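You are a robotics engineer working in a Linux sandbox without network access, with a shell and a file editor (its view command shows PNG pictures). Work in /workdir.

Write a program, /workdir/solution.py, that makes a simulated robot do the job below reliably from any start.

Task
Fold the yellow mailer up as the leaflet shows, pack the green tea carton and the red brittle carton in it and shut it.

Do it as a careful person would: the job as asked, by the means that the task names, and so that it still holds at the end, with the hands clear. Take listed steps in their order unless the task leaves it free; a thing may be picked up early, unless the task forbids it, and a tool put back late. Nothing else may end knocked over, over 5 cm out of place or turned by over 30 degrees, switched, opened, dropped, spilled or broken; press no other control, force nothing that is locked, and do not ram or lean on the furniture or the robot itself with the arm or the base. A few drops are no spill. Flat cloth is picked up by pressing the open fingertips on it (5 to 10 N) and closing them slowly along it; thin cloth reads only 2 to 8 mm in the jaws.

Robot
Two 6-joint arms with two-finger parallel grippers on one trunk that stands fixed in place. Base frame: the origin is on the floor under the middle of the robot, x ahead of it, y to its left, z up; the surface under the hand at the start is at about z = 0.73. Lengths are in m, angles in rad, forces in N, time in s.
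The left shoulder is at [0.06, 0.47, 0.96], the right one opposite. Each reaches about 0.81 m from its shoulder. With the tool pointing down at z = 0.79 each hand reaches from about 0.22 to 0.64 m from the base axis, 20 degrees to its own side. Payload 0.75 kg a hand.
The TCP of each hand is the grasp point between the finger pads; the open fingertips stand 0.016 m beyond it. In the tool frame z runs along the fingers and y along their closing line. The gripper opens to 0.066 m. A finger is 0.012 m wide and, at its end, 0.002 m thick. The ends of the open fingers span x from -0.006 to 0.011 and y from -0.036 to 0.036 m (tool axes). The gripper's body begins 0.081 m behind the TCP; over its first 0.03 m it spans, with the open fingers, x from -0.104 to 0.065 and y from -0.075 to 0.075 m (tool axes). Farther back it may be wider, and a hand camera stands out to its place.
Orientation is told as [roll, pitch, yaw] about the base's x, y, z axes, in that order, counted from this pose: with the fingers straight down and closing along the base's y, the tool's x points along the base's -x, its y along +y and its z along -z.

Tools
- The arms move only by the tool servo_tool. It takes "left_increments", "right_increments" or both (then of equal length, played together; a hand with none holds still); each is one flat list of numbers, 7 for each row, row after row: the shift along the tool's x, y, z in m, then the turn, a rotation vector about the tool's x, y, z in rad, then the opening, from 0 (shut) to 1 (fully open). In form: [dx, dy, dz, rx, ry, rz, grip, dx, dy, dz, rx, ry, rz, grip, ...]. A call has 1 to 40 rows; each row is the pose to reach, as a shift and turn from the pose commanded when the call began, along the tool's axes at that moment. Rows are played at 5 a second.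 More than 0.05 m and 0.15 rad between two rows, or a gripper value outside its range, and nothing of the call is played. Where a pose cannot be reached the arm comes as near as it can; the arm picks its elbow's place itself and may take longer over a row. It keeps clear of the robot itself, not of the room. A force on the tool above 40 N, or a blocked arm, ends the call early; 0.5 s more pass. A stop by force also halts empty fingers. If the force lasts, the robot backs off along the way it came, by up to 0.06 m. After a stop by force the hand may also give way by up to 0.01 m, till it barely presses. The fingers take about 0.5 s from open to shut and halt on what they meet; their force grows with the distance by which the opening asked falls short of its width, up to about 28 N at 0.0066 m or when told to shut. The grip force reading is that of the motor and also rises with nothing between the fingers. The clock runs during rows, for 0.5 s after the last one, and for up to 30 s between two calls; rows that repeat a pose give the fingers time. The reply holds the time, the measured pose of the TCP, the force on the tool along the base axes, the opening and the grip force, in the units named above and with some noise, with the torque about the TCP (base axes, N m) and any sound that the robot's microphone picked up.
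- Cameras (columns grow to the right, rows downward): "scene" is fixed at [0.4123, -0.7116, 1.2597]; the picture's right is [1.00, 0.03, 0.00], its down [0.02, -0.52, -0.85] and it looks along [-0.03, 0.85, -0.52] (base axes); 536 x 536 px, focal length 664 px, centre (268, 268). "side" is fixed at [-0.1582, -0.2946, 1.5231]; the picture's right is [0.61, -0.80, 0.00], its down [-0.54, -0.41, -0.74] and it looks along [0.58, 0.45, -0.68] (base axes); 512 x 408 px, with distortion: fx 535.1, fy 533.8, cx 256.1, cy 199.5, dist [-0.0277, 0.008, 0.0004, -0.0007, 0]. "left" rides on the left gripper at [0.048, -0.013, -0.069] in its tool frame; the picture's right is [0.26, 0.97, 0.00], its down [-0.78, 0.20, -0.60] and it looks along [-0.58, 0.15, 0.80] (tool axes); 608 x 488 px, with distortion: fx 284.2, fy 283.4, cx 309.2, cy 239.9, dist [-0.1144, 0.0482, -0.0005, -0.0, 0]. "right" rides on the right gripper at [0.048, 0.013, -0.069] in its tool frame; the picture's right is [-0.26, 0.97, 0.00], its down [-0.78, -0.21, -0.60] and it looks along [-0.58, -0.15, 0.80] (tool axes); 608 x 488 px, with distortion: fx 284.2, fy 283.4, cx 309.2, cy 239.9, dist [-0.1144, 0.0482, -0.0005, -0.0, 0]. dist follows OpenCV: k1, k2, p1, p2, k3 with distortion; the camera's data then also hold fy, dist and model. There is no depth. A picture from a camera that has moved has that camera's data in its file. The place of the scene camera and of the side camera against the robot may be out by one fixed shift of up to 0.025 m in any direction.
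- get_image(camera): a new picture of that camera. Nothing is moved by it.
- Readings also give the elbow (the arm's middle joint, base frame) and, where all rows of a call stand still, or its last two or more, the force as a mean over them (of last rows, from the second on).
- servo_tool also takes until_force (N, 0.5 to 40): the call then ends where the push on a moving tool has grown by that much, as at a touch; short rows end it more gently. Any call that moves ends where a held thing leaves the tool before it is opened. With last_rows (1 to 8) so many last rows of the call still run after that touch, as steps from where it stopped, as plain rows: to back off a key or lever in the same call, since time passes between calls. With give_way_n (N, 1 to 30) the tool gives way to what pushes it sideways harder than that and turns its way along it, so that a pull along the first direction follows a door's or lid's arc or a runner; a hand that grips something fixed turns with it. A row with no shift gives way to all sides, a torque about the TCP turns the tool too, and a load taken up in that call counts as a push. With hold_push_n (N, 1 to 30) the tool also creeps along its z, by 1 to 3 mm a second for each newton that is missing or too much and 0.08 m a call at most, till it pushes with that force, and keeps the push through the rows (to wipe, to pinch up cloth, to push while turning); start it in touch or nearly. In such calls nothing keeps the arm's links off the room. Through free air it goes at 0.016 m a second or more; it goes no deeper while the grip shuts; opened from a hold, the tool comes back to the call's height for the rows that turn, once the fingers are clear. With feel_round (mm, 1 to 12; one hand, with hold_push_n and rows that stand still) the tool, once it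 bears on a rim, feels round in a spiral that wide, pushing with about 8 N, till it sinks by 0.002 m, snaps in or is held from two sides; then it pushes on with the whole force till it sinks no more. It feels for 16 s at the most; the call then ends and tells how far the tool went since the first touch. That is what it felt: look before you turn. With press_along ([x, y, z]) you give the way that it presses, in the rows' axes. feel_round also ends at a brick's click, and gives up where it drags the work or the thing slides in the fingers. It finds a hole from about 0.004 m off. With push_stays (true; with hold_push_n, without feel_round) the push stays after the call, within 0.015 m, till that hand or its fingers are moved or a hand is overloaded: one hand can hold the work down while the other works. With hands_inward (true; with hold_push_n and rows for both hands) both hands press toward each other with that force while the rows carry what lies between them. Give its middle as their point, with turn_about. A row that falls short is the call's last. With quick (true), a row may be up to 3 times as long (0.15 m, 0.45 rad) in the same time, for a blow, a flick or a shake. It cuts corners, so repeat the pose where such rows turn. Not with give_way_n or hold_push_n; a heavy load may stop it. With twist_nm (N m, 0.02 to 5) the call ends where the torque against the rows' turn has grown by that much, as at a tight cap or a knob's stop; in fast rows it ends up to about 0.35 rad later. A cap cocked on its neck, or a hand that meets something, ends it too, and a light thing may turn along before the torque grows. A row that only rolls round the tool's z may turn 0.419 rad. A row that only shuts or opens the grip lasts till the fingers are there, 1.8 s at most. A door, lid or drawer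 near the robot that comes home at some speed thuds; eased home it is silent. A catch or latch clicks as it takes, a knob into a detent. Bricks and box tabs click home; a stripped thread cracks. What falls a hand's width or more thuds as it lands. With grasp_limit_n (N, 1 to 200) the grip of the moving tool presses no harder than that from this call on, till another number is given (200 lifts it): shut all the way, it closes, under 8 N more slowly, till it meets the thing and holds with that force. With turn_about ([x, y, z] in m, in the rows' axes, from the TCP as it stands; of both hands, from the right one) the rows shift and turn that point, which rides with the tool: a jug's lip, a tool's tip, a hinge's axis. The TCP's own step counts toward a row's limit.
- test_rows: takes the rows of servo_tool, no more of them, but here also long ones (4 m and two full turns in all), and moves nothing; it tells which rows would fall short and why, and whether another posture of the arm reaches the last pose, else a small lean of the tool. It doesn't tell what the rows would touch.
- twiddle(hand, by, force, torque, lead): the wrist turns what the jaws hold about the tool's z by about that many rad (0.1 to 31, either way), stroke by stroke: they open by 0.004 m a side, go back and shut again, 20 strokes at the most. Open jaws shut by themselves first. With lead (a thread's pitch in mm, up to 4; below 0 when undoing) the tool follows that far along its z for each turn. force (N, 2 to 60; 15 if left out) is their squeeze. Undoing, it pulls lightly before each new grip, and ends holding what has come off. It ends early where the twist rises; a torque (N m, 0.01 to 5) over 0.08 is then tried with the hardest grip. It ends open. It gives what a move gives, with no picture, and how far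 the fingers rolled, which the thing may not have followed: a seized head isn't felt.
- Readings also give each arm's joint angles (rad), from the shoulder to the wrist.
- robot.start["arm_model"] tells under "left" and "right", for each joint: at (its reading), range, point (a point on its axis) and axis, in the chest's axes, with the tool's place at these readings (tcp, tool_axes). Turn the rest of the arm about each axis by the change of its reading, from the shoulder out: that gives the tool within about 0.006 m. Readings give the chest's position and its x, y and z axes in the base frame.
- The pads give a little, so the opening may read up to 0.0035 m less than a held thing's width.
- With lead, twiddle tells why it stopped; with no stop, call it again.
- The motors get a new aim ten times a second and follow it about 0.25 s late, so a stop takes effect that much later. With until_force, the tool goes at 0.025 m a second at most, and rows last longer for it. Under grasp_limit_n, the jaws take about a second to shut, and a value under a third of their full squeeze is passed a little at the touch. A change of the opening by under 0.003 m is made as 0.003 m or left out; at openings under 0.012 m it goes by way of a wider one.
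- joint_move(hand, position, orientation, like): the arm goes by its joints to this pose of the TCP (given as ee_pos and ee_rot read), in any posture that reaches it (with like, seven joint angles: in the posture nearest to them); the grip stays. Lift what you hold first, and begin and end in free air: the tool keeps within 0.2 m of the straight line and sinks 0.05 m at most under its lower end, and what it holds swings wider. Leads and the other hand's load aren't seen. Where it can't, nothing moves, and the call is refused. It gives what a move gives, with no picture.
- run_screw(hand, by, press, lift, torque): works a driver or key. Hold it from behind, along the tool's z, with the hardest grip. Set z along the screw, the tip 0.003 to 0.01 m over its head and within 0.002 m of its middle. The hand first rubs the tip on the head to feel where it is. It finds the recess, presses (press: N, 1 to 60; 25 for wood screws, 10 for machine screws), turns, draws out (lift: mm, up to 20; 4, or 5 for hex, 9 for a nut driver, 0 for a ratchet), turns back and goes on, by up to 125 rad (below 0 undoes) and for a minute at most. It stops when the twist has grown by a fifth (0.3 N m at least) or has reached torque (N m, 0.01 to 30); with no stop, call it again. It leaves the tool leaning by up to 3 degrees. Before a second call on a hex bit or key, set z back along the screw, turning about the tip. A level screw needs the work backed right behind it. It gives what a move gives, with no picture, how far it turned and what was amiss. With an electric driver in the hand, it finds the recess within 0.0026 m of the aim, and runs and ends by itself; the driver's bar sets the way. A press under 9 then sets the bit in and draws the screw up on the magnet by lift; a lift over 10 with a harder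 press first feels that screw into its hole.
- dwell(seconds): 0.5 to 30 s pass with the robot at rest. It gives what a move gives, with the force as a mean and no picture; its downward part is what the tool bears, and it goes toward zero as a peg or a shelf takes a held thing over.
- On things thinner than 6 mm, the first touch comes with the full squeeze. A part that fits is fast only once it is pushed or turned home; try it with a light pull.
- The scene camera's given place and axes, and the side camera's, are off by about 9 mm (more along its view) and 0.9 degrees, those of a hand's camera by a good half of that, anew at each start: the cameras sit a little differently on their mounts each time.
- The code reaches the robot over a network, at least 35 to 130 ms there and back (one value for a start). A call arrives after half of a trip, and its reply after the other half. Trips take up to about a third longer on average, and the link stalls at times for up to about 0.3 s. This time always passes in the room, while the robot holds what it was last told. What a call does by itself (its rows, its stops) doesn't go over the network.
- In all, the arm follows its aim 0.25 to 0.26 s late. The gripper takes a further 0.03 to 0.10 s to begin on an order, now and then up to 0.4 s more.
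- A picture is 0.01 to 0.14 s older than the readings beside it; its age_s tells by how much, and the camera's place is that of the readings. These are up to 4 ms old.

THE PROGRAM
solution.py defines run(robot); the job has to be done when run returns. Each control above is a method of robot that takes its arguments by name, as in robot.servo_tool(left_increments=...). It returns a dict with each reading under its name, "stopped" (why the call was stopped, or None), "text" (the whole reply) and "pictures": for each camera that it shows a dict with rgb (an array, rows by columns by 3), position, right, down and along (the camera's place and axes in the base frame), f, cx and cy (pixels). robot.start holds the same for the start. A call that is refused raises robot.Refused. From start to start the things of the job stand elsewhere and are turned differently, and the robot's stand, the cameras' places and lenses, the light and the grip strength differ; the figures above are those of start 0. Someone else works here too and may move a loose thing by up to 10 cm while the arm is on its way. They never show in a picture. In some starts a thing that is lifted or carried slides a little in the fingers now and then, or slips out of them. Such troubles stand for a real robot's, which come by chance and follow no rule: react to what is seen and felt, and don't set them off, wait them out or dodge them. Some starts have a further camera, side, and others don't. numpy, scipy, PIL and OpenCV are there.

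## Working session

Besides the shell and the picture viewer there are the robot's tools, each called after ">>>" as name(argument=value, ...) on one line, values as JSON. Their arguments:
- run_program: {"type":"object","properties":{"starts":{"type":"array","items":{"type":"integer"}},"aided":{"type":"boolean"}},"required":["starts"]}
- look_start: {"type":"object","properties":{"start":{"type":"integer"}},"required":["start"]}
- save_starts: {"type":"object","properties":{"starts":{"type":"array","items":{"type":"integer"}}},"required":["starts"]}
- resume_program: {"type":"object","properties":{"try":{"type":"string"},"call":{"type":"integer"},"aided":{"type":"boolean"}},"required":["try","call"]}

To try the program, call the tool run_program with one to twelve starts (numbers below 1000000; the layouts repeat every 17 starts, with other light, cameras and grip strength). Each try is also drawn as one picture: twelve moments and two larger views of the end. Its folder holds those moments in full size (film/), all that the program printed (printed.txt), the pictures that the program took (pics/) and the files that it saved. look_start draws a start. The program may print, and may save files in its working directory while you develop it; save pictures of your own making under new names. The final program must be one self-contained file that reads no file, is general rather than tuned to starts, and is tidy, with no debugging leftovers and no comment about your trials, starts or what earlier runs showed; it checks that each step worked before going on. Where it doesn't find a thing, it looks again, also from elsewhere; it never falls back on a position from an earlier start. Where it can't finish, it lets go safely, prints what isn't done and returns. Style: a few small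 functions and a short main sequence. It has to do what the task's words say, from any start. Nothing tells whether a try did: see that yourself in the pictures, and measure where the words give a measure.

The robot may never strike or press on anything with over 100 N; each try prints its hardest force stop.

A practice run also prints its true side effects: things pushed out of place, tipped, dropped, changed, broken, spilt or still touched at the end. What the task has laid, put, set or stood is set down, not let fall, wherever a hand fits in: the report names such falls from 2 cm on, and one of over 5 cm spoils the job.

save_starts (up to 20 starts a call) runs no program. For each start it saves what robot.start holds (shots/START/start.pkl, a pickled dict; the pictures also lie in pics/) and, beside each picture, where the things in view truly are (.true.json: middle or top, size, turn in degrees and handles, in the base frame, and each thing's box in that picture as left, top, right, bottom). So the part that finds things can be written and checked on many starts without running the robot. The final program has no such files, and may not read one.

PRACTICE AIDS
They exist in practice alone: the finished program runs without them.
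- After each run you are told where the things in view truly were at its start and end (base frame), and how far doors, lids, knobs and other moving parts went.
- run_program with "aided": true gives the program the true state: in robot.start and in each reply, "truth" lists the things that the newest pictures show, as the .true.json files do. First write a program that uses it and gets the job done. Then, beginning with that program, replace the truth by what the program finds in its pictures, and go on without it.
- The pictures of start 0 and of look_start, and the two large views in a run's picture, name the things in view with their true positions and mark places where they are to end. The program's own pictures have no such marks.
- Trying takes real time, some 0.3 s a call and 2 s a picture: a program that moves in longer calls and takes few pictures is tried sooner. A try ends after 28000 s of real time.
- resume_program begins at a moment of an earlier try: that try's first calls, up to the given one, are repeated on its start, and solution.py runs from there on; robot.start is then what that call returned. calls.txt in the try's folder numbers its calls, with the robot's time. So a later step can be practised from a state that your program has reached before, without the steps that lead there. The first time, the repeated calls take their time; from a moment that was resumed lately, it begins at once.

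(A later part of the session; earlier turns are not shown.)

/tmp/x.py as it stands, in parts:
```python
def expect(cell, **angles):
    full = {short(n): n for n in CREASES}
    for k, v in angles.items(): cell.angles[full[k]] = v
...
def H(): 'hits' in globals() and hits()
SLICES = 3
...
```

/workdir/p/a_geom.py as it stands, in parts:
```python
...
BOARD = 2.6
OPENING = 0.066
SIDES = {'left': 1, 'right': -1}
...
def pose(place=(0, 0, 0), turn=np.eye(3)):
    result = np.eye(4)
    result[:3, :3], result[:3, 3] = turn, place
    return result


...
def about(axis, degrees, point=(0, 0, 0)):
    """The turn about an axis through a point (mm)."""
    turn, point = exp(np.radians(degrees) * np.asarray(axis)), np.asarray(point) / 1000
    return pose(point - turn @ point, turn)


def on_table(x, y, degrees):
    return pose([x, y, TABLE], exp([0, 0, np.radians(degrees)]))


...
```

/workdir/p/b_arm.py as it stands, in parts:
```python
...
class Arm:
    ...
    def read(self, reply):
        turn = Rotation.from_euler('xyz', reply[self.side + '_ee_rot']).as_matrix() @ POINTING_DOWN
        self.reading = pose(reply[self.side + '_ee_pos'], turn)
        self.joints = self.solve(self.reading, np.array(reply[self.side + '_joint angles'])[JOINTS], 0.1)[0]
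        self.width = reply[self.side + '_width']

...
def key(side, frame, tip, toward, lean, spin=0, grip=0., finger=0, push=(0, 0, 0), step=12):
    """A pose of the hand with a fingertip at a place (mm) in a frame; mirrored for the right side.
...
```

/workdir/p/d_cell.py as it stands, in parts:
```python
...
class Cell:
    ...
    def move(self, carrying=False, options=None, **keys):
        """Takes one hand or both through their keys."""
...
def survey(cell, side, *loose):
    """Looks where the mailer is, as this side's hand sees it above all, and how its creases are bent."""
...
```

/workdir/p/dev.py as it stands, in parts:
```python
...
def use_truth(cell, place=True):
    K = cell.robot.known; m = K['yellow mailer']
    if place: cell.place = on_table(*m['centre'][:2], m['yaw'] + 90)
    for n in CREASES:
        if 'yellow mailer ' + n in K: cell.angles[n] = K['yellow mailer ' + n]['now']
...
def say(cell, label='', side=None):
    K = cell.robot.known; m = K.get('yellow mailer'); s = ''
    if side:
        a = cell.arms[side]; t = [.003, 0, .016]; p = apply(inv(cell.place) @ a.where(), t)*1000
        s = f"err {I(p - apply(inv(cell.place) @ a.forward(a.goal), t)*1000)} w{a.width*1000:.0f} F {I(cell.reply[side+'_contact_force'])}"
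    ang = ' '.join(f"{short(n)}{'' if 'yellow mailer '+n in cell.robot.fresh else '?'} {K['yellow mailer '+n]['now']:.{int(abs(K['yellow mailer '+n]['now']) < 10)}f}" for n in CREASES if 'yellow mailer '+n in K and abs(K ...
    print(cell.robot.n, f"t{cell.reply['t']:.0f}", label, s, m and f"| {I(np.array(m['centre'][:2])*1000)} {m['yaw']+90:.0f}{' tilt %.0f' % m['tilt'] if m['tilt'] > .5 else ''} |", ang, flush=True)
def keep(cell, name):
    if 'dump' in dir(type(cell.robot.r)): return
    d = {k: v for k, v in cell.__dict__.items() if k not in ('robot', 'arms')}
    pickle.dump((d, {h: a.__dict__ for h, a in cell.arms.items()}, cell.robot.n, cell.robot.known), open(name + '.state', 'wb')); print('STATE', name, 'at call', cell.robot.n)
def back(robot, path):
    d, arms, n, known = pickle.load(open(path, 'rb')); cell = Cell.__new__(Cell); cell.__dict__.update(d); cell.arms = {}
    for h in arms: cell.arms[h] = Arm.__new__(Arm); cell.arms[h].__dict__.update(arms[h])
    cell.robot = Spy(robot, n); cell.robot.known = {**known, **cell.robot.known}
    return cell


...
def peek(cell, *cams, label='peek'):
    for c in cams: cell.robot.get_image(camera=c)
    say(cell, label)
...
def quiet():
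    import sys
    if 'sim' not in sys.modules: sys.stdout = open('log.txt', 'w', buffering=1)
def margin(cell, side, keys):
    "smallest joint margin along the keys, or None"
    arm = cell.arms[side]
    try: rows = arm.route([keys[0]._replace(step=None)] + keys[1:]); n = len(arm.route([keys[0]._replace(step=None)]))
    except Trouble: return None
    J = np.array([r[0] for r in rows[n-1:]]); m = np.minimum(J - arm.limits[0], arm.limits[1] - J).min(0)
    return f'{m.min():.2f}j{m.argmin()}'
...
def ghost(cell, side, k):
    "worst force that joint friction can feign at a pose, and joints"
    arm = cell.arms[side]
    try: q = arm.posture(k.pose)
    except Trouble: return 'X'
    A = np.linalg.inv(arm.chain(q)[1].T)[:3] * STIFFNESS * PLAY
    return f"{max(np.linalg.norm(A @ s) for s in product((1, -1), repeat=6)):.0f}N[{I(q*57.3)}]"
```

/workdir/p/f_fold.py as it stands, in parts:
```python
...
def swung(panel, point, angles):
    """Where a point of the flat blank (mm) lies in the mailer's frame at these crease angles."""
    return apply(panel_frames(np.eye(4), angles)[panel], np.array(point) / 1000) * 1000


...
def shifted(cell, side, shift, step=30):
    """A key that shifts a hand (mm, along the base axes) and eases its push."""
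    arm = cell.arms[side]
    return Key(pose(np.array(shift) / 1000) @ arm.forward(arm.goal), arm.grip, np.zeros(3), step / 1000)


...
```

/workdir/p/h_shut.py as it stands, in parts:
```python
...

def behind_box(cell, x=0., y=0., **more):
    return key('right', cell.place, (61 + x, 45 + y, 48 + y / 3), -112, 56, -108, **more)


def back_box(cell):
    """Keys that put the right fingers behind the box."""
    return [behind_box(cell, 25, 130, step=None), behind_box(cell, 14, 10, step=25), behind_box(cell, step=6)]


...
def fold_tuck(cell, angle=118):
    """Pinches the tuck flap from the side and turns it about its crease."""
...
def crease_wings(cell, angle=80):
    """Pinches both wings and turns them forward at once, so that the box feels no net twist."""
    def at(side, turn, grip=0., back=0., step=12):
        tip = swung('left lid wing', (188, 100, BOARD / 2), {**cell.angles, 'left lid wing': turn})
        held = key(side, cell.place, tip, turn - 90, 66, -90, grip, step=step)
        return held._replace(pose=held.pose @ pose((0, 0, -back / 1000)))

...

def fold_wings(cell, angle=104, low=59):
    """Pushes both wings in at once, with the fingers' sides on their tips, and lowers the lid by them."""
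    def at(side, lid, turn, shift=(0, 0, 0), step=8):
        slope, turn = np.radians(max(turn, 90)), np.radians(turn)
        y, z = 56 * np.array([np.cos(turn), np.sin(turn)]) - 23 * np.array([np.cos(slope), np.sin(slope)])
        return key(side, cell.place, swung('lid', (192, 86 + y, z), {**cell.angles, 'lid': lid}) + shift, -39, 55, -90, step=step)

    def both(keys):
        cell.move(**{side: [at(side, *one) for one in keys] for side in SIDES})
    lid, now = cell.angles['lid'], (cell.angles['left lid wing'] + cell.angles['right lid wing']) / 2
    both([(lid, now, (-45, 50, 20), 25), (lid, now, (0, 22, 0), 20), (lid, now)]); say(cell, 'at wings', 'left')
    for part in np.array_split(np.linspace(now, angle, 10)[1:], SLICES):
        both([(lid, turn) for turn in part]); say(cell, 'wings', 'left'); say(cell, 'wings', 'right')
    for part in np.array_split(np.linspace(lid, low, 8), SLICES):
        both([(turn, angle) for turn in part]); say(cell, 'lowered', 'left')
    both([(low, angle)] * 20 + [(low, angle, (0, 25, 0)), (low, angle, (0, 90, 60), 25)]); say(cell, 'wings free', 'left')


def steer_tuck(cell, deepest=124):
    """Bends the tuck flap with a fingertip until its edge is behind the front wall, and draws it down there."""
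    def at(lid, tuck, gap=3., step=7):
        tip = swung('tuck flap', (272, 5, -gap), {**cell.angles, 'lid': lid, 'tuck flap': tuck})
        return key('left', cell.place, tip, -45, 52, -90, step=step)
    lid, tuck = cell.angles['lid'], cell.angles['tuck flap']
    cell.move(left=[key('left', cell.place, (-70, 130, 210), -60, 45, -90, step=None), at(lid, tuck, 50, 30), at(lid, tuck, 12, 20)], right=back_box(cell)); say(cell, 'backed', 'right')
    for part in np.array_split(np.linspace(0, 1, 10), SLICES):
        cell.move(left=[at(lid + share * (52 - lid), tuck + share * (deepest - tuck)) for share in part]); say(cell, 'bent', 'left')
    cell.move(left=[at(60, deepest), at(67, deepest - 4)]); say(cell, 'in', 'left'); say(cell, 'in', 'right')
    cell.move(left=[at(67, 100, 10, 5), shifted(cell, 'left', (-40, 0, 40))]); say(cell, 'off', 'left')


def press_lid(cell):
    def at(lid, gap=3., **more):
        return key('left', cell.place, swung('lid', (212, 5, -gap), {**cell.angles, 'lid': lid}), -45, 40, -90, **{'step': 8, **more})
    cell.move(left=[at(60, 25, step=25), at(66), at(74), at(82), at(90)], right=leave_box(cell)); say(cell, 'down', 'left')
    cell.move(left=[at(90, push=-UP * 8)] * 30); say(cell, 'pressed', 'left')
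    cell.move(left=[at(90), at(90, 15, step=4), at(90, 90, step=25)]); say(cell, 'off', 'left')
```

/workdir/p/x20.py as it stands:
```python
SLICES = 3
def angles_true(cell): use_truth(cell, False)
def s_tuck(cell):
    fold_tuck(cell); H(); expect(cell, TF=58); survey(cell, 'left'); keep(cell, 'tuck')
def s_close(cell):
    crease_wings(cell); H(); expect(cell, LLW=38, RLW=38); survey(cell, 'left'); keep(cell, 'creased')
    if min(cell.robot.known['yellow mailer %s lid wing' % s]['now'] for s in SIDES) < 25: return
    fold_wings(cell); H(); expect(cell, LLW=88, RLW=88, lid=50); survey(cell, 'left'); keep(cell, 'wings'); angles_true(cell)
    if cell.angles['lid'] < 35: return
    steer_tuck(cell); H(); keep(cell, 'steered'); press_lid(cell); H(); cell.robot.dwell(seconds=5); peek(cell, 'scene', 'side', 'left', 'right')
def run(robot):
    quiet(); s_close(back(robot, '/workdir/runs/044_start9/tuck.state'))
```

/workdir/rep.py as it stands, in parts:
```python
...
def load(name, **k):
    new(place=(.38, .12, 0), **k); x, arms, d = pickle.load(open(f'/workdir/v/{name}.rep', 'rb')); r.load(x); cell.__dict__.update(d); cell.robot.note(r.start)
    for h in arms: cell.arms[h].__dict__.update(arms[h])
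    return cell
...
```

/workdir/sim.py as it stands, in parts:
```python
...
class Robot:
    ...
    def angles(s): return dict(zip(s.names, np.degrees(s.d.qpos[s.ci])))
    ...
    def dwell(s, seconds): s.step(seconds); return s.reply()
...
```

```bash
cd /workdir && cat > /tmp/t.py <<'EOF'
load('packed')
for x,y in ((.33,.04),(.37,.06)):
  cell.place = on_table(x,y,0)
  for side in SIDES:
   for lean in (30,45,66,85):
    for spin in (-90,):
        ks=[key(side, cell.place, swung('left lid wing', (188,100,1.3), {'back wall':88,'left lid wing':t}), t-90, lean, spin) for t in np.linspace(0,80,5)]
        print(x,side,lean,spin,margin(cell,side,ks), *[ghost(cell,side,k) for k in ks[::2]])
EOF
python3 rep.py /tmp/x.py "$(cat /tmp/t.py)"
```

```text
0.33 left 30 -90 0.87j1 16N[34,19,106,37,43,-81] 15N[45,13,116,7,21,-10] 15N[57,17,109,-36,38,73]
0.33 left 45 -90 None 15N[28,20,113,65,43,-110] 17N[44,11,128,-47,-5,43] 15N[63,17,117,-70,37,109]
0.33 left 66 -90 None 15N[22,27,119,94,58,-142] X 15N[69,24,124,-104,54,146]
0.33 left 85 -90 None 15N[19,38,119,106,78,-157] X 15N[72,36,125,-115,76,162]
0.33 right 30 -90 0.71j1 17N[43,27,93,32,44,-68] 16N[53,22,101,-3,27,5] 17N[63,28,91,-33,47,72]
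0.33 right 45 -90 0.72j1 16N[38,26,102,63,39,-99] 21N[53,19,114,-53,3,55] 16N[67,28,99,-60,43,100]
0.33 right 66 -90 None 15N[33,31,110,100,51,-137] X 16N[73,33,106,-93,54,134]
0.33 right 85 -90 None 15N[31,41,111,115,71,-154] X 15N[75,42,107,-109,73,151]
0.37 left 30 -90 0.80j1 16N[29,23,100,36,48,-84] 15N[39,15,112,14,24,-23] 16N[51,18,107,-34,36,65]
0.37 left 45 -90 None 16N[23,24,107,61,48,-109] 16N[37,13,124,100,9,-109] 15N[55,18,117,-72,32,105]
0.37 left 66 -90 None 15N[17,30,111,87,61,-137] X 15N[61,24,125,-111,50,148]
0.37 left 85 -90 None 15N[14,41,111,100,79,-152] X 15N[64,36,125,-123,74,164]
0.37 right 30 -90 0.60j1 19N[41,35,79,30,49,-65] 17N[50,28,90,0,31,1] 19N[60,35,79,-30,50,66]
0.37 right 45 -90 0.63j1 17N[37,33,90,57,42,-92] 16N[50,25,104,-3,6,4] 18N[64,33,90,-57,43,92]
0.37 right 66 -90 None 16N[32,37,98,94,51,-129] X 16N[69,37,98,-93,51,129]
0.37 right 85 -90 None 16N[30,45,99,112,69,-147] X 16N[71,45,99,-111,69,147]
```

```bash
cd /workdir && sed -i "s/(188, 100, BOARD \/ 2)/(172, 120, BOARD \/ 2)/; s/tip, turn - 90, 66, -90, grip/tip, turn - 90, 24, -90, grip/" p/h_shut.py && cat p/x13.py p/x20.py > /tmp/x.py
(python3 rep.py /tmp/x.py "load('tuck', kc=.04, mu=.55); use_truth(cell); r.film(1.5); s_close(cell); sheet.update(k=18, views=[(-150,25),(90,5)])" 2>&1| cut -c1-140) ; cat > /tmp/t.py <<'EOF'
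load('packed')
for x,y in ((.33,.04),(.37,.06)):
  cell.place = on_table(x,y,0)
  for side in SIDES:
   for tw,lean in ((-39,55),(-45,40),(-60,30),(-90,26),(-10,66),(0,55)):
        ks=[key(side, cell.place, p, tw, lean, -90) for p in ((45,135,136),(23,80,136),(5,80,73))]
        print(x,side,tw,lean,margin(cell,side,ks), *[ghost(cell,side,k) for k in ks])
  for tw,lean in ((-45,52),(-45,35),(-20,50),(0,45),(-70,60)): print('steer',tw,lean,*[ghost(cell,'left',key('left',cell.place,p,tw,lean,-90)) for p in ((-70,0,125),(-48,0,72))])
EOF
python3 rep.py /tmp/x.py "$(cat /tmp/t.py)"
```

```text
1 t196 pinched err -1,-1,-1 w1 F -2,2,6 | 373,60 -1 | FW 86 BW 81 lid 7.4 TF 55 LFE 89 LBE 89 LOW 89 LWT 90 LIW 89 LLW -2.1 RFE 89 RBE 89 RO
2 t197 twist err -2,-2,-1 w2 F 11,-7,-5 | 368,64 -3 | lid 5.5 LLW 30 RLW 26
3 t199 twist err -1,-1,0 w2 F -5,7,0 | 368,67 -5 | LLW 60 RLW 56
4 t201 twist err -1,0,-1 w2 F -8,12,3 | 367,70 -6 | LLW 83 RLW 74
5 t206 creased err 0,0,0 w33 F 11,-10,-3 | 365,66 -5 | lid 1.7 LLW 44 RLW 38
   HITS RLW/r.f 45 LLW/l.f 59 r.rail/TF ~9mm
9   SEE 149 0.59 367,67,-5 moved -2,1,-3 vs 2,1,0 FW 81(86) LOW 81(89) LLW 43
10 t210 at wings err 0,0,0 w-2 F -9,9,9 | 365,67 -5 | 
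11 t211 wings err 1,2,0 w-2 F 12,-3,-8 | 365,67 -4 | LLW 52 RLW 51
11 t211 wings err 2,-2,0 w-2 F -6,-15,6 | 365,67 -4 | 
12 t212 wings err 4,5,2 w-2 F -8,14,10 | 365,68 -4 | LLW 72 RLW 71
12 t212 wings err 5,-4,1 w-2 F -7,-18,7 | 365,68 -4 | 
   HITS RLW/r.f 4 LLW/l.f 4
Traceback (most recent call last):
  File "/workdir/rep.py", line 30, in <module>
    try: exec(sys.argv[2])
         ~~~~^^^^^^^^^^^^^
  File "<string>", line 1, in <module>
  File "/tmp/x.py", line 60, in s_close
    fold_wings(cell); H(); expect(cell, LLW=88, RLW=88, lid=50); survey(cell, 'left'); keep(cell, 'wings'); angles_true(cell)
    ~~~~~~~~~~^^^^^^
  File "/workdir/p/h_shut.py", line 66, in fold_wings
    both([(lid, turn) for turn in part]); say(cell, 'wings', 'left'); say(cell, 'wings', 'right')
    ~~~~^^^^^^^^^^^^^^^^^^^^^^^^^^^^^^^^
  File "/workdir/p/h_shut.py", line 62, in both
    cell.move(**{side: [at(side, *one) for one in keys] for side in SIDES})
    ~~~~~~~~~^^^^^^^^^^^^^^^^^^^^^^^^^^^^^^^^^^^^^^^^^^^^^^^^^^^^^^^^^^^^^^
  File "/workdir/p/d_cell.py", line 26, in move
    routes = {side: self.arms[side].route(way) for side, way in keys.items()}
                    ~~~~~~~~~~~~~~~~~~~~~^^^^^
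  File "/workdir/p/b_arm.py", line 96, in route
    raise Trouble(f'the {self.side} hand cannot reach {key.pose[:3, 3].round(3)}')
Trouble: the left hand cannot reach [0.4 0.2 0.9]
0.33 left -39 55 None X X X
0.33 left -45 40 0.44j5 19N[42,6,131,29,4,-31] 16N[52,10,125,-42,7,47] 16N[55,19,130,39,-10,-31]
0.33 left -60 30 0.87j1 15N[38,8,122,27,24,-45] 15N[47,12,117,17,23,-27] 15N[49,19,122,30,11,-39]
0.33 left -90 26 0.81j1 15N[33,14,111,32,44,-78] 16N[41,17,108,30,42,-69] 15N[43,22,114,38,31,-78]
0.33 left -10 66 0.28j5 15N[65,19,134,-111,53,153] 15N[72,23,125,-100,55,145] 15N[75,34,124,-104,59,158]
0.33 left 0 55 0.58j5 15N[65,17,126,-84,48,132] 15N[71,22,116,-76,53,127] 15N[74,31,117,-82,53,141]
0.33 right -39 55 None X 15N[64,21,119,-119,23,136] X
0.33 right -45 40 0.74j1 16N[52,14,118,-29,9,34] 16N[59,19,110,-39,15,49] 16N[62,27,114,-86,11,99]
0.33 right -60 30 0.73j1 15N[47,17,109,15,26,-25] 16N[55,21,102,6,27,-10] 16N[57,27,107,6,16,-9]
0.33 right -90 26 0.67j1 16N[42,22,99,28,44,-66] 17N[49,26,93,24,44,-56] 16N[51,31,99,30,34,-62]
0.33 right -10 66 0.48j1 15N[70,27,118,-100,54,141] 16N[76,32,106,-91,56,134] 16N[78,41,106,-94,58,144]
0.33 right 0 55 0.50j1 15N[69,26,108,-75,53,123] 17N[75,33,96,-68,58,118] 16N[77,40,97,-73,57,128]
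steer -45 52 15N[75,16,127,-114,26,136] X
steer -45 35 15N[72,16,116,-43,22,63] 15N[68,24,116,-61,15,79]
steer -20 50 15N[83,23,114,-74,45,120] 15N[80,31,113,-85,42,131]
steer 0 45 16N[83,29,99,-54,60,115] 16N[81,36,99,-59,54,121]
steer -70 60 X X
0.37 left -39 55 None X X X
0.37 left -45 40 0.86j1 16N[35,9,127,53,8,-61] 16N[45,11,123,2,6,-3] 16N[47,20,127,10,-7,-8]
0.37 left -60 30 0.84j1 15N[31,12,117,31,28,-53] 15N[40,14,113,23,26,-38] 15N[42,21,119,37,14,-52]
0.37 left -90 26 0.77j1 16N[27,18,105,31,48,-82] 16N[36,20,103,30,46,-73] 15N[37,25,109,37,35,-82]
0.37 left -10 66 0.25j5 15N[56,19,134,-120,49,154] 15N[65,23,126,-108,51,147] 15N[68,34,126,-113,57,160]
0.37 left 0 55 0.57j5 15N[57,17,125,-90,43,131] 15N[64,22,117,-81,48,127] 15N[67,31,118,-89,49,141]
0.37 right -39 55 0.62j1 15N[52,21,118,40,-17,-31] 16N[60,25,110,-116,19,129] X
0.37 right -45 40 0.66j1 16N[49,20,108,-13,12,16] 16N[56,25,100,-26,17,33] 17N[58,31,105,-60,10,70]
0.37 right -60 30 0.63j1 16N[45,23,98,15,30,-26] 17N[52,28,91,8,32,-13] 17N[54,33,97,9,21,-13]
0.37 right -90 26 0.56j1 18N[40,29,87,26,49,-64] 19N[47,33,80,23,50,-55] 18N[49,37,87,27,39,-60]
0.37 right -10 66 0.43j1 15N[66,31,110,-100,50,136] 16N[71,36,98,-91,53,129] 16N[74,44,98,-95,55,139]
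0.37 right 0 55 0.43j1 16N[65,31,99,-74,51,117] 18N[71,37,87,-68,57,111] 18N[73,44,89,-72,55,122]
steer -45 52 X X
steer -45 35 15N[65,15,117,-38,18,52] 16N[61,24,116,-57,11,70]
steer -20 50 15N[76,21,117,-80,40,120] 15N[73,30,116,-92,38,132]
steer 0 45 16N[78,27,103,-57,55,114] 16N[75,34,102,-63,50,120]
steer -70 60 X X
```

```bash
cd /workdir && python3 - <<'EOF'
s=open('p/h_shut.py').read()
a=s.index('def fold_wings'); b=s.index('def steer_tuck')
s=s[:a]+'''def fold_wings(cell, angle=104, low=61):
    """Pushes both wings in at once, first by their tips, then near the lid, and lowers the lid by them."""
    lid, now = cell.angles['lid'], (cell.angles['left lid wing'] + cell.angles['right lid wing']) / 2

    def at(side, spot, turn, lid=lid, shift=(0, 0, 0), step=8):
        along, reach, lean = spot
        tip = swung('left lid wing', (along, 82 + reach, 0), {**cell.angles, 'lid': lid, 'left lid wing': turn})
        return key(side, cell.place, tip + (0, 2, 0) + shift, -90, lean, 180, step=step)

    def both(keys):
        cell.move(**{side: [at(side, *one) for one in keys] for side in SIDES})
    far, near = (174, 53, 22), (202, 29, 42)
    both([(far, now, lid, (0, 45, 55), None), (far, now, lid, (0, 20, 0), 20)]); say(cell, 'at wings', 'left')
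    for part in np.array_split(np.linspace(now, angle, 9), SLICES):
        both([(far, turn) for turn in part]); say(cell, 'far', 'left'); say(cell, 'far', 'right')
    both([(far, angle)] * 5 + [(far, 50, lid, (0, 8, 0), 14), (near, 55, lid, (0, 14, 0), 14)]); say(cell, 'shifted', 'left')
    for part in np.array_split(np.linspace(60, angle + 4, 7), SLICES):
        both([(near, turn) for turn in part]); say(cell, 'near', 'left'); say(cell, 'near', 'right')
    for part in np.array_split(np.linspace(lid, low, 9), SLICES):
        both([(near, angle + 4, turn) for turn in part]); say(cell, 'lowered', 'left')
    both([(near, angle, low)] * 20 + [(near, angle, low, (0, 25, 0)), (near, angle, low, (0, 90, 60), 25)]); say(cell, 'wings free', 'left')


'''+s[b:]
s=s.replace("tip, -45, 52, -90, step=step)","tip, -12, 47, -90, step=step)").replace("(-70, 130, 210), -60, 45, -90, step=None), at(lid, tuck, 50, 30)","(-70, 110, 210), -50, 20, -90, step=None), at(lid, tuck, 50, None)").replace("{**cell.angles, 'lid': lid}), -45, 40, -90,","{**cell.angles, 'lid': lid}), -12, 25, -90,")
open('p/h_shut.py','w').write(s)
EOF
cat p/x13.py p/x20.py > /tmp/x.py
(python3 rep.py /tmp/x.py "load('tuck', kc=.04, mu=.55); use_truth(cell); r.film(1.5); s_close(cell); sheet.update(k=18, views=[(-150,25),(90,5)])" 2>&1| cut -c1-140| tail -n +5)
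```

```text
5 t206 creased err 0,0,0 w33 F 11,-10,-3 | 365,66 -5 | lid 1.7 LLW 44 RLW 38
   HITS RLW/r.f 45 LLW/l.f 59 r.rail/TF ~9mm
9   SEE 149 0.59 367,67,-5 moved -2,1,-3 vs 2,1,0 FW 81(86) LOW 81(89) LLW 43
10 t209 at wings err 0,0,0 w-2 F 0,1,8 | 365,67 -5 | 
11 t211 far err 1,2,-1 w-2 F 14,-5,-4 | 365,68 -4 | LLW 55 RLW 53
11 t211 far err 2,-2,0 w-2 F -11,-15,3 | 365,68 -4 | 
12 t212 far err 2,5,0 w-2 F -10,11,2 | 365,68 -4 | lid -0.3 LLW 76 RLW 75
12 t212 far err 3,-3,0 w-2 F -12,-18,4 | 365,68 -4 | 
13 t213 far err 6,10,0 w-2 F -12,16,5 | 366,67 -4 tilt 1 | LLW 95 RLW 98
13 t213 far err 6,-6,1 w-2 F -13,-21,4 | 366,67 -4 tilt 1 | 
14 t216 shifted err 0,0,0 w-2 F -3,-1,7 | 366,67 -4 | LLW 51 RLW 52
15 t218 near err 3,5,-1 w-2 F 2,4,2 | 367,67 -4 | lid 2.8 LLW 66 RLW 67
15 t218 near err 3,-4,-1 w-2 F -12,-15,4 | 367,67 -4 | 
16 t219 near err 4,7,-1 w-2 F -13,12,5 | 367,67 -4 | LLW 78 RLW 79
16 t219 near err 4,-5,-1 w-2 F -12,-16,4 | 367,67 -4 | 
17 t220 near err 6,9,0 w-2 F -13,14,6 | 367,67 -4 | lid -0.7 LLW 89 RLW 91
17 t220 near err 6,-6,0 w-2 F -14,-18,5 | 367,67 -4 | 
18 t221 lowered err 6,9,0 w-2 F 14,0,-2 | 367,67 -4 | lid 13
19 t223 lowered err 5,8,-1 w-2 F 11,2,-1 | 367,67 -4 | lid 37 RLW 94
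20 t225 lowered err 4,9,-3 w-2 F 2,8,10 | 368,68 -4 | lid 62
21 t231 wings free err 0,0,0 w-2 F 12,-6,-6 | 368,68 -3 | lid 56 LLW 87 RLW 87
   HITS RLW/r.f 5 LLW/l.f 6
25   SEE 182 0.66 366,68,-3 moved -1,1,1 vs -1,0,0 FW 87 lid 56 LOW 80(89)
26 t236 backed err 3,0,3 w-2 F 15,9,-4 | 362,72 -5 | 
27 t238 bent err -1,-1,1 w-2 F -7,12,10 | 362,72 -5 | TF 77
28 t239 bent err -3,-2,3 w-2 F -10,15,12 | 366,71 -8 | TF 89
29 t240 bent err -6,-4,2 w-2 F -13,15,12 | 377,67 -12 | TF 96
30 t242 in err -4,-3,3 w-2 F -3,2,14 | 377,67 -12 | lid 71
30 t242 in err 9,-3,2 w-2 F 14,7,-4 | 377,67 -12 | 
31 t244 off err 0,0,0 w-2 F 5,-12,-8 | 371,71 -13 | TF 91
   HITS BW/r.f 6 TF/l.f 5
32 t247 down err 9,-2,11 w-2 F 4,1,15 | 370,71 -13 | FW 81 lid 83 TF 86
33 t254 pressed err 3,-1,1 w-2 F 4,-2,13 | 369,71 -13 tilt 2 | BW 84 lid 89
34 t256 off err 0,0,0 w-2 F -1,-1,-7 | 369,72 -13 | 
   HITS BW/r.f 1 lid/l.f 6
39 t256 peek  | 366,73 -12 | 
```

```bash
cd /workdir && python3 - <<'EOF'
s=open('p/h_shut.py').read()
s=s.replace("tip + (0, 2, 0) + shift, -90, lean, 180, step=step)","tip + (0, 2, 0) + shift, -90, lean, 180, push=(0, -np.interp(turn, (60, 100), (0, 100 / reach)) * (shift[1] == 0), 0), step=step)")
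s=s.replace("far, near = (174, 53, 22), (202, 29, 42)","far, near = (174, 53, 22), (202, 30, 42)").replace("angle + 4","angle")
s=s.replace("tip = swung('tuck flap', (272, 5, -gap)","tip = swung('tuck flap', (272, -35, -gap)")
s=s.replace("tip, -12, 47, -90, step=step)","tip, -15, 47, -90, push=(np.interp(tuck, (70, 115), (0, 4)) * (gap < 5), 0, 0), step=step)")
open('p/h_shut.py','w').write(s)
EOF
cat p/x13.py p/x20.py > /tmp/x.py
(python3 rep.py /tmp/x.py "load('tuck', kc=.04, mu=.55); use_truth(cell); r.film(1.5); s_close(cell); sheet.update(k=18, views=[(-150,25),(90,5)])" 2>&1| cut -c1-140| tail -n +13); ./mkp p/x13.py p/x20.py
```

```text
13 t213 far err 5,7,0 w-2 F -12,16,4 | 366,67 -4 | lid -1.6 LLW 100 RLW 102
13 t213 far err 3,-3,1 w-2 F -13,-21,4 | 366,67 -4 | 
14 t216 shifted err 0,0,0 w-2 F -1,-2,7 | 366,67 -4 | LLW 53 RLW 54
15 t218 near err 1,3,-1 w-2 F 3,4,1 | 366,67 -4 | lid 1.8 LLW 70 RLW 71
15 t218 near err 1,-2,-1 w-2 F -11,-15,4 | 366,67 -4 | 
16 t219 near err 1,3,-1 w-2 F -13,12,4 | 366,67 -4 | LLW 84 RLW 83
16 t219 near err 2,-2,0 w-2 F -12,-16,4 | 366,67 -4 | 
17 t220 near err 4,6,0 w-2 F -13,15,5 | 366,67 -4 | lid -0.8 LLW 91 RLW 95
17 t220 near err 4,-3,0 w-2 F -13,-19,4 | 366,67 -4 | 
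18 t221 lowered err 5,5,3 w-2 F 14,2,0 | 366,67 -4 | lid 13 LLW 93 RLW 97
19 t223 lowered err 2,4,2 w-2 F 9,4,2 | 366,67 -4 tilt 1 | lid 39 LLW 96 RLW 99
20 t225 lowered err 2,4,0 w-2 F 1,8,11 | 372,66 -4 | lid 62
21 t231 wings free err 0,0,0 w-2 F 12,-6,-6 | 374,67 -4 | BW 85 lid 54 LLW 87 RLW 87
   HITS RLW/r.f 6 LLW/l.f 6
25   SEE 182 0.66 373,67,-4 moved 6,0,1 vs 0,0,0 FW 86 BW 85 lid 54 LOW 80(89)
26 t236 backed err 3,0,3 w-2 F 15,9,-4 | 370,69 -5 | 
27 t238 bent err -1,0,2 w-2 F -7,13,10 | 370,70 -5 | TF 77
28 t239 bent err -2,-2,4 w-2 F -12,15,12 | 373,68 -6 | TF 93
29 t240 bent err -1,-1,5 w-2 F -14,17,13 | 384,66 -9 | TF 108
30 t241 in err -1,-2,5 w-2 F -5,2,13 | 385,66 -9 | lid 67
30 t241 in err 13,-6,3 w-2 F 15,6,-4 | 385,66 -9 | 
31 t243 off err 0,0,0 w-2 F 5,-12,-7 | 379,71 -11 | FW 81 TF 89
   HITS BW/r.f 6 TF/l.f 6
32 t247 down err 7,-2,10 w-2 F 3,1,14 | 376,71 -12 | lid 84
33 t253 pressed err 2,-1,0 w-2 F 3,-2,13 | 376,71 -12 tilt 2 | lid 90 TF 86
34 t255 off err 0,0,0 w-2 F -1,-1,-7 | 374,72 -12 | 
   HITS BW/r.f 1 lid/l.f 5
39 t255 peek  | 371,73 -11 | 
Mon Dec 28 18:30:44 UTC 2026
```

>>> resume_program(try="044_start9", call=264, aided=true)

```text
start 9: the program ran to its end; ended at 568 s after 25 calls; force stops 0; side effects: none; picture: runs/045_start9/film.png
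truly, at the start (base frame, m): yellow mailer middle [0.336, 0.109, 0.731], turned -79.0 degrees; green tea carton middle [0.443, 0.508, 0.739], turned 117.0 degrees; yellow mailer inside top [0.34, 0.11, 0.733], turned -79.0 degrees; red brittle carton middle [0.402, -0.184, 0.738], turned 43.0 degrees; yellow mailer right front ear middle [0.272, -0.02, 0.731], turned to -0.0 degrees (shut 90.0, open 0.0); yellow mailer right outer wall middle [0.361, -0.014, 0.731], turned to -0.0 degrees (shut 90.0, open 0.0); yellow mailer front wall middle [0.249, 0.093, 0.731], turned to 0.0 degrees (shut 90.0, open 0.0); yellow mailer right wall top middle [0.367, -0.049, 0.731], turned to 0.0 degrees (shut 90.0, open 0.0); yellow mailer right inner wall middle [0.374, -0.084, 0.731], turned to 0.0 degrees (shut 90.0, open 0.0); yellow mailer right back ear middle [0.444, 0.013, 0.731], turned to 0.0 degrees (shut 90.0, open 0.0); yellow mailer back wall middle [0.424, 0.127, 0.731], turned to -0.0 degrees (shut 90.0, open 0.0); yellow mailer left front ear middle [0.228, 0.206, 0.731], turned to -0.0 degrees (shut 90.0, open 0.0); yellow mailer left inner wall middle [0.299, 0.303, 0.731], turned to 0.0 degrees (shut 90.0, open 0.0); yellow mailer left outer wall middle [0.312, 0.233, 0.731], turned to -0.0 degrees (shut 90.0, open 0.0); yellow mailer left wall top middle [0.305, 0.268, 0.731], turned to 0.0 degrees (shut 90.0, open 0.0); yellow mailer right lid wing middle [0.53, 0.039, 0.731], turned to 0.0 degrees (shut 90.0, open 0.0)
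truly, at the end (base frame, m): yellow mailer middle [0.377, 0.063, 0.731], turned -89.0 degrees; green tea carton middle [0.371, 0.071, 0.742], turned 92.0 degrees; yellow mailer inside top [0.381, 0.063, 0.733], turned -89.0 degrees; red brittle carton middle [0.363, 0.065, 0.76], turned 89.0 degrees; yellow mailer left lid wing middle [0.411, 0.159, 0.851], turned to 57.0 degrees (shut 90.0, open 0.0); yellow mailer right lid wing middle [0.415, -0.032, 0.851], turned to 56.4 degrees (shut 90.0, open 0.0); yellow mailer left wall top middle [0.375, 0.153, 0.797], turned to 80.4 degrees (shut 90.0, open 0.0); yellow mailer right wall top middle [0.38, -0.027, 0.796], turned to 93.8 degrees (shut 90.0, open 0.0); yellow mailer left outer wall middle [0.375, 0.156, 0.764], turned to 89.6 degrees (shut 90.0, open 0.0); yellow mailer right outer wall middle [0.38, -0.031, 0.764], turned to 89.6 degrees (shut 90.0, open 0.0); yellow mailer right front ear middle [0.348, -0.028, 0.763], turned to 89.5 degrees (shut 90.0, open 0.0); yellow mailer left inner wall middle [0.375, 0.149, 0.766], turned to 98.9 degrees (shut 90.0, open 0.0); yellow mailer right inner wall middle [0.379, -0.023, 0.764], turned to 85.5 degrees (shut 90.0, open 0.0); yellow mailer left back ear middle [0.407, 0.154, 0.763], turned to 89.5 degrees (shut 90.0, open 0.0); yellow mailer right back ear middle [0.411, -0.026, 0.763], turned to 89.5 degrees (shut 90.0, open 0.0); yellow mailer tuck flap middle [0.407, 0.064, 0.92], turned to 60.0 degrees (shut 90.0, open 0.0)
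truly, parts that move: yellow mailer right front ear turns from 90 (shut) to 0 (open) degrees: -0 at the start, -0 to 89.5 on the way, 89.5 at the end; yellow mailer right outer wall turns from 90 (shut) to 0 (open) degrees: -0 at the start, -0 to 89.6 on the way, 89.6 at the end; yellow mailer front wall turns from 90 (shut) to 0 (open) degrees: 0 at the start, 0 to 89.1 on the way, 89.1 at the end; yellow mailer right wall top turns from 90 (shut) to 0 (open) degrees: 0 at the start, 0 to 93.9 on the way, 93.8 at the end; yellow mailer right inner wall turns from 90 (shut) to 0 (open) degrees: 0 at the start, 0 to 85.5 on the way, 85.5 at the end; yellow mailer right back ear turns from 90 (shut) to 0 (open) degrees: 0 at the start, 0 to 89.5 on the way, 89.5 at the end; yellow mailer back wall turns from 90 (shut) to 0 (open) degrees: -0 at the start, -0 to 89.9 on the way, 89.9 at the end; yellow mailer left front ear turns from 90 (shut) to 0 (open) degrees: -0 at the start, -0 to 89.5 on the way, 89.5 at the end
```

```bash
cd /workdir; cat runs/045_start9/log.txt; ls runs/045_start9/pics
```

```text
265 t530 pinched err -1,0,0 w2 F -2,3,4 | 372,60 2 | FW? 89 BW? 90 TF? 60 LFE 90 LBE 90 LOW 90 LWT 80 LIW 99 RFE? 90 RBE 90 ROW 90 RWT 94 RIW 86
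266 t532 twist err -1,0,1 w2 F 8,-5,-3 | 372,60 2 | LLW 29 RLW 29
267 t534 twist err 1,1,1 w2 F -4,6,1 | 372,61 1 | LLW 60 RLW 58
268 t536 twist err 0,1,1 w2 F -5,7,2 | 372,61 1 | LLW 80 RLW 78
269 t542 creased err 0,2,0 w33 F 7,-6,-2 | 373,62 2 | LLW 41 RLW 41
273   SEE 186 0.67 378,60,2 moved -1,3,-1 vs 5,-2,0 LWT 89(80) LIW 94(99) RFE 83(90) RBE 83(90) RWT 101(94) RIW 80(86)
STATE creased at call 273
274 t545 at wings err 0,0,0 w0 F 0,-1,3 | 373,62 2 | 
275 t547 far err 1,1,0 w0 F 7,-2,-2 | 374,63 1 | LLW 56 RLW 53
275 t547 far err -2,-3,0 w0 F -8,-8,1 | 374,63 1 | 
276 t548 far err 1,1,-1 w0 F -6,6,3 | 375,63 2 | LLW 79 RLW 77
276 t548 far err -1,-2,1 w0 F -8,-10,0 | 375,63 2 | 
277 t550 far err 1,3,0 w0 F -8,11,2 | 376,63 2 | LLW 104 RLW 103
277 t550 far err -1,-2,2 w0 F -8,-14,0 | 376,63 2 | 
278 t552 shifted err 1,1,0 w0 F 2,-1,3 | 377,63 1 | LLW 54 RLW 54
279 t554 near err -1,0,-1 w0 F -5,6,0 | 377,63 1 | LLW 77 RLW 76
279 t554 near err -2,-1,1 w0 F -6,-8,1 | 377,63 1 | 
280 t555 near err -1,-1,0 w0 F -7,5,0 | 377,63 1 | LLW 89 RLW 88
280 t555 near err -2,1,2 w0 F -7,-8,0 | 377,63 1 | 
281 t556 near err 0,-1,0 w0 F -6,7,0 | 377,63 1 | LLW 106 RLW 102
281 t556 near err -3,0,2 w0 F -7,-9,0 | 377,63 1 | 
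282 t558 lowered err 0,-2,2 w0 F 7,-2,-2 | 377,63 1 | LLW 100
283 t559 lowered err -2,-5,3 w0 F 2,-1,4 | 377,63 1 | LLW 57 RLW 56
284 t561 lowered err 0,-4,3 w0 F 2,0,3 | 377,63 1 | 
285 t567 wings free err 1,0,2 w0 F 6,-2,-4 | 377,63 1 | 
289   SEE 57 0.45 380,61,1 moved 2,1,0 vs 3,-2,0 lid 43(1) LWT 90(80) LIW 94(99) LLW 87(57) RFE 82(90) RBE 83(90) RWT 101(94) RIW 80(86) RLW 84(56)
STATE wings at call 289
308_side.json
308_side.png
315_left.json
315_left.png
316_right.json
316_right.png
317_scene.json
317_scene.png
318_side.json
318_side.png
331_left.json
331_left.png
332_right.json
332_right.png
333_scene.json
333_scene.png
334_side.json
334_side.png
```

```bash
cd /workdir
python3 - <<'EOF'
s=open('p/h_shut.py').read()
a=s.index('def fold_wings'); b=s.index('def press_lid')
s=s[:a]+'''def push_wings(cell, angle=100):
    """Pushes both wings in at once, with the fingers' upright backs on their tips."""
    def at(side, turn, shift=(0, 2, 0), step=10):
        tip = swung('left lid wing', (174, 135, 0), {**cell.angles, 'left lid wing': turn})
        return key(side, cell.place, tip + shift, -90, 22, 180, push=(0, -np.interp(turn, (60, 100), (0, 2)), 0), step=step)
    now = (cell.angles['left lid wing'] + cell.angles['right lid wing']) / 2
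    way = [(now, (0, 45, 55), None), (now, (0, 20, 0), 20)] + [(turn,) for turn in np.linspace(now, angle, 9)] + [(angle,)] * 5
    cell.move(**{side: [at(side, *one) for one in way] for side in SIDES}); say(cell, 'far', 'left')
    cell.move(**{side: [at(side, 50, (0, 10, 0), 14), at(side, 50, (0, 60, 30), 25)] for side in SIDES})


def lower_lid(cell, angle=99, low=62):
    """Holds each wing in with one finger and pushes the lid down with the other, until the wings are in the box."""
    now = cell.angles['lid']

    def at(side, lid, turn, back=0., step=8):
        frame = cell.place @ about((0, -1, 0), lid + cell.angles['back wall'] - 90, swung('lid', (121.5, 0, BOARD / 2), cell.angles) * (1, 0, 1))
        tip = swung('left lid wing', (202, 112, -1), {'back wall': cell.angles['back wall'], 'lid': 90 - cell.angles['back wall'], 'left lid wing': turn})
        grip = np.interp(turn, (80, angle), (0.7, 0.55))
        held = key(side, frame, tip, -116, 68, -90, grip, push=(0, -np.interp(turn, (60, 100), (0, 3)) * (back == 0), 0), step=step)
        return held._replace(pose=held.pose @ pose((0, FRONT * SIDES[side] * (grip * OPENING / 2 + 0.001), -back / 1000)))

    def both(keys):
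        cell.move(**{side: [at(side, *one) for one in keys] for side in SIDES})
    both([(now, 55, 60, None), (now, 55, 12, 20)]); say(cell, 'at wings', 'left')
    for part in np.array_split(np.linspace(58, angle, 7), 2):
        both([(now, turn) for turn in part]); say(cell, 'near', 'left'); say(cell, 'near', 'right')
    for part in np.array_split(np.linspace(now, low, 10), SLICES):
        both([(lid, angle) for lid in part]); say(cell, 'lowered', 'left')
    both([(low, angle)] * 15 + [(low, angle, 30), (low, angle, 90, 25)]); say(cell, 'wings free', 'left')


def steer_tuck(cell, deepest=120):
    """Bends the tuck flap with a fingertip until its edge is behind the front wall, and draws it down there."""
    def at(lid, tuck, gap=0.5, step=7):
        tip = swung('tuck flap', (272, -35, -gap), {**cell.angles, 'lid': lid, 'tuck flap': tuck})
        push = (np.interp(tuck, (70, 115), (0, 3)) * (gap < 5), 0, 0)
        return key('left', cell.place, tip, 0, np.interp(lid + tuck, (115, 170), (10, 28)), 0, 1, 1, push, step)
    lid, tuck = cell.angles['lid'], cell.angles['tuck flap']
    cell.move(left=[key('left', cell.place, (-50, 110, 210), -50, 20, -90, 1, step=None), at(lid, tuck, 50, None), at(lid, tuck, 12, 20)], right=back_box(cell)); say(cell, 'backed', 'right')
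    for part in np.array_split(np.linspace(0, 1, 10), SLICES):
        cell.move(left=[at(lid + share * (50 - lid), tuck + share * (deepest - tuck)) for share in part]); say(cell, 'bent', 'left')
    cell.move(left=[at(60, deepest), at(67, deepest - 4)]); say(cell, 'in', 'left'); say(cell, 'in', 'right')
    cell.move(left=[at(67, 100, 10, 5), shifted(cell, 'left', (-40, 0, 70))]); say(cell, 'off', 'left')


'''+s[b:]
s=s.replace("def behind_box","FRONT = 1\n\n\ndef behind_box",1).replace("-12, 25, -90, **","0, 20, 0, **")
open('p/h_shut.py','w').write(s)
EOF
cat > p/x20.py <<'EOF'
SLICES = 3
def angles_true(cell): use_truth(cell, False)
def s_tuck(cell):
    fold_tuck(cell); H(); expect(cell, TF=58); survey(cell, 'left'); keep(cell, 'tuck')
def s_crease_wings(cell):
    crease_wings(cell); H(); expect(cell, LLW=40, RLW=40); survey(cell, 'left'); keep(cell, 'creased')
def s_close(cell):
    push_wings(cell); H(); lower_lid(cell); H(); expect(cell, LLW=88, RLW=88, lid=52); survey(cell, 'left'); keep(cell, 'wings')
    if min(cell.robot.known['yellow mailer %s lid wing' % s]['now'] for s in SIDES) < 75: return
    steer_tuck(cell); H(); keep(cell, 'steered'); press_lid(cell); H(); cell.robot.dwell(seconds=5); peek(cell, 'scene', 'side', 'left', 'right')
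def run(robot):
    quiet(); s_close(back(robot, '/workdir/runs/045_start9/creased.state'))
EOF
cat p/x13.py p/x20.py > /tmp/x.py
(python3 rep.py /tmp/x.py "load('tuck', kc=.02, mu=.4); use_truth(cell); s_crease_wings(cell); save('creased'); r.film(1.2); s_close(cell); sheet.update(k=18, views=[(-150,25),(90,5)])" 2>&1| cut -c1-140| tail -n +6)
```

```text
   HITS RLW/r.f 47 LLW/l.f 39 r.rail/TF ~9mm
9   SEE 156 0.61 377,66,-4 moved 8,0,-2 vs 2,1,0 FW 81(86) LOW 83(89)
10 t212 far err 1,1,0 w-2 F -12,13,3 | 375,64 -4 | lid 3.2 LLW 98 RLW 106
   HITS LLW/l.f 3 RLW/r.f 3
12 t219 at wings err 0,0,0 w46 F 20,-4,-6 | 375,64 -3 | LLW 52 RLW 57
13 t221 near err 1,2,0 w46 F 19,-2,-6 | 375,65 -3 | lid 11 LLW 67 RLW 72
13 t221 near err 1,-1,0 w46 F -17,-14,6 | 375,65 -3 | 
14 t222 near err 2,4,-1 w37 F 19,0,-6 | 375,65 -3 | LLW 93 RLW 98
14 t222 near err 3,-4,-2 w37 F -17,-17,6 | 375,65 -3 | 
15 t224 lowered err 1,3,0 w37 F 16,1,-4 | 375,65 -3 | lid 29 LLW 96 RLW 101
16 t226 lowered err 1,3,0 w37 F 13,2,-5 | 375,65 -3 | lid 51 RLW 103
   HITS LLW/l.f 5 RLW/r.f 6
Traceback (most recent call last):
  File "/workdir/rep.py", line 30, in <module>
    try: exec(sys.argv[2])
         ~~~~^^^^^^^^^^^^^
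  File "<string>", line 1, in <module>
  File "/tmp/x.py", line 60, in s_close
    push_wings(cell); H(); lower_lid(cell); H(); expect(cell, LLW=88, RLW=88, lid=52); survey(cell, 'left'); keep(cell, 'wings')
                           ~~~~~~~~~^^^^^^
  File "/workdir/p/h_shut.py", line 85, in lower_lid
    both([(lid, angle) for lid in part]); say(cell, 'lowered', 'left')
    ~~~~^^^^^^^^^^^^^^^^^^^^^^^^^^^^^^^^
  File "/workdir/p/h_shut.py", line 80, in both
    cell.move(**{side: [at(side, *one) for one in keys] for side in SIDES})
    ~~~~~~~~~^^^^^^^^^^^^^^^^^^^^^^^^^^^^^^^^^^^^^^^^^^^^^^^^^^^^^^^^^^^^^^
  File "/workdir/p/d_cell.py", line 26, in move
    routes = {side: self.arms[side].route(way) for side, way in keys.items()}
                    ~~~~~~~~~~~~~~~~~~~~~^^^^^
  File "/workdir/p/b_arm.py", line 96, in route
    raise Trouble(f'the {self.side} hand cannot reach {key.pose[:3, 3].round(3)}')
Trouble: the left hand cannot reach [0.4 0.1 0.9]
```

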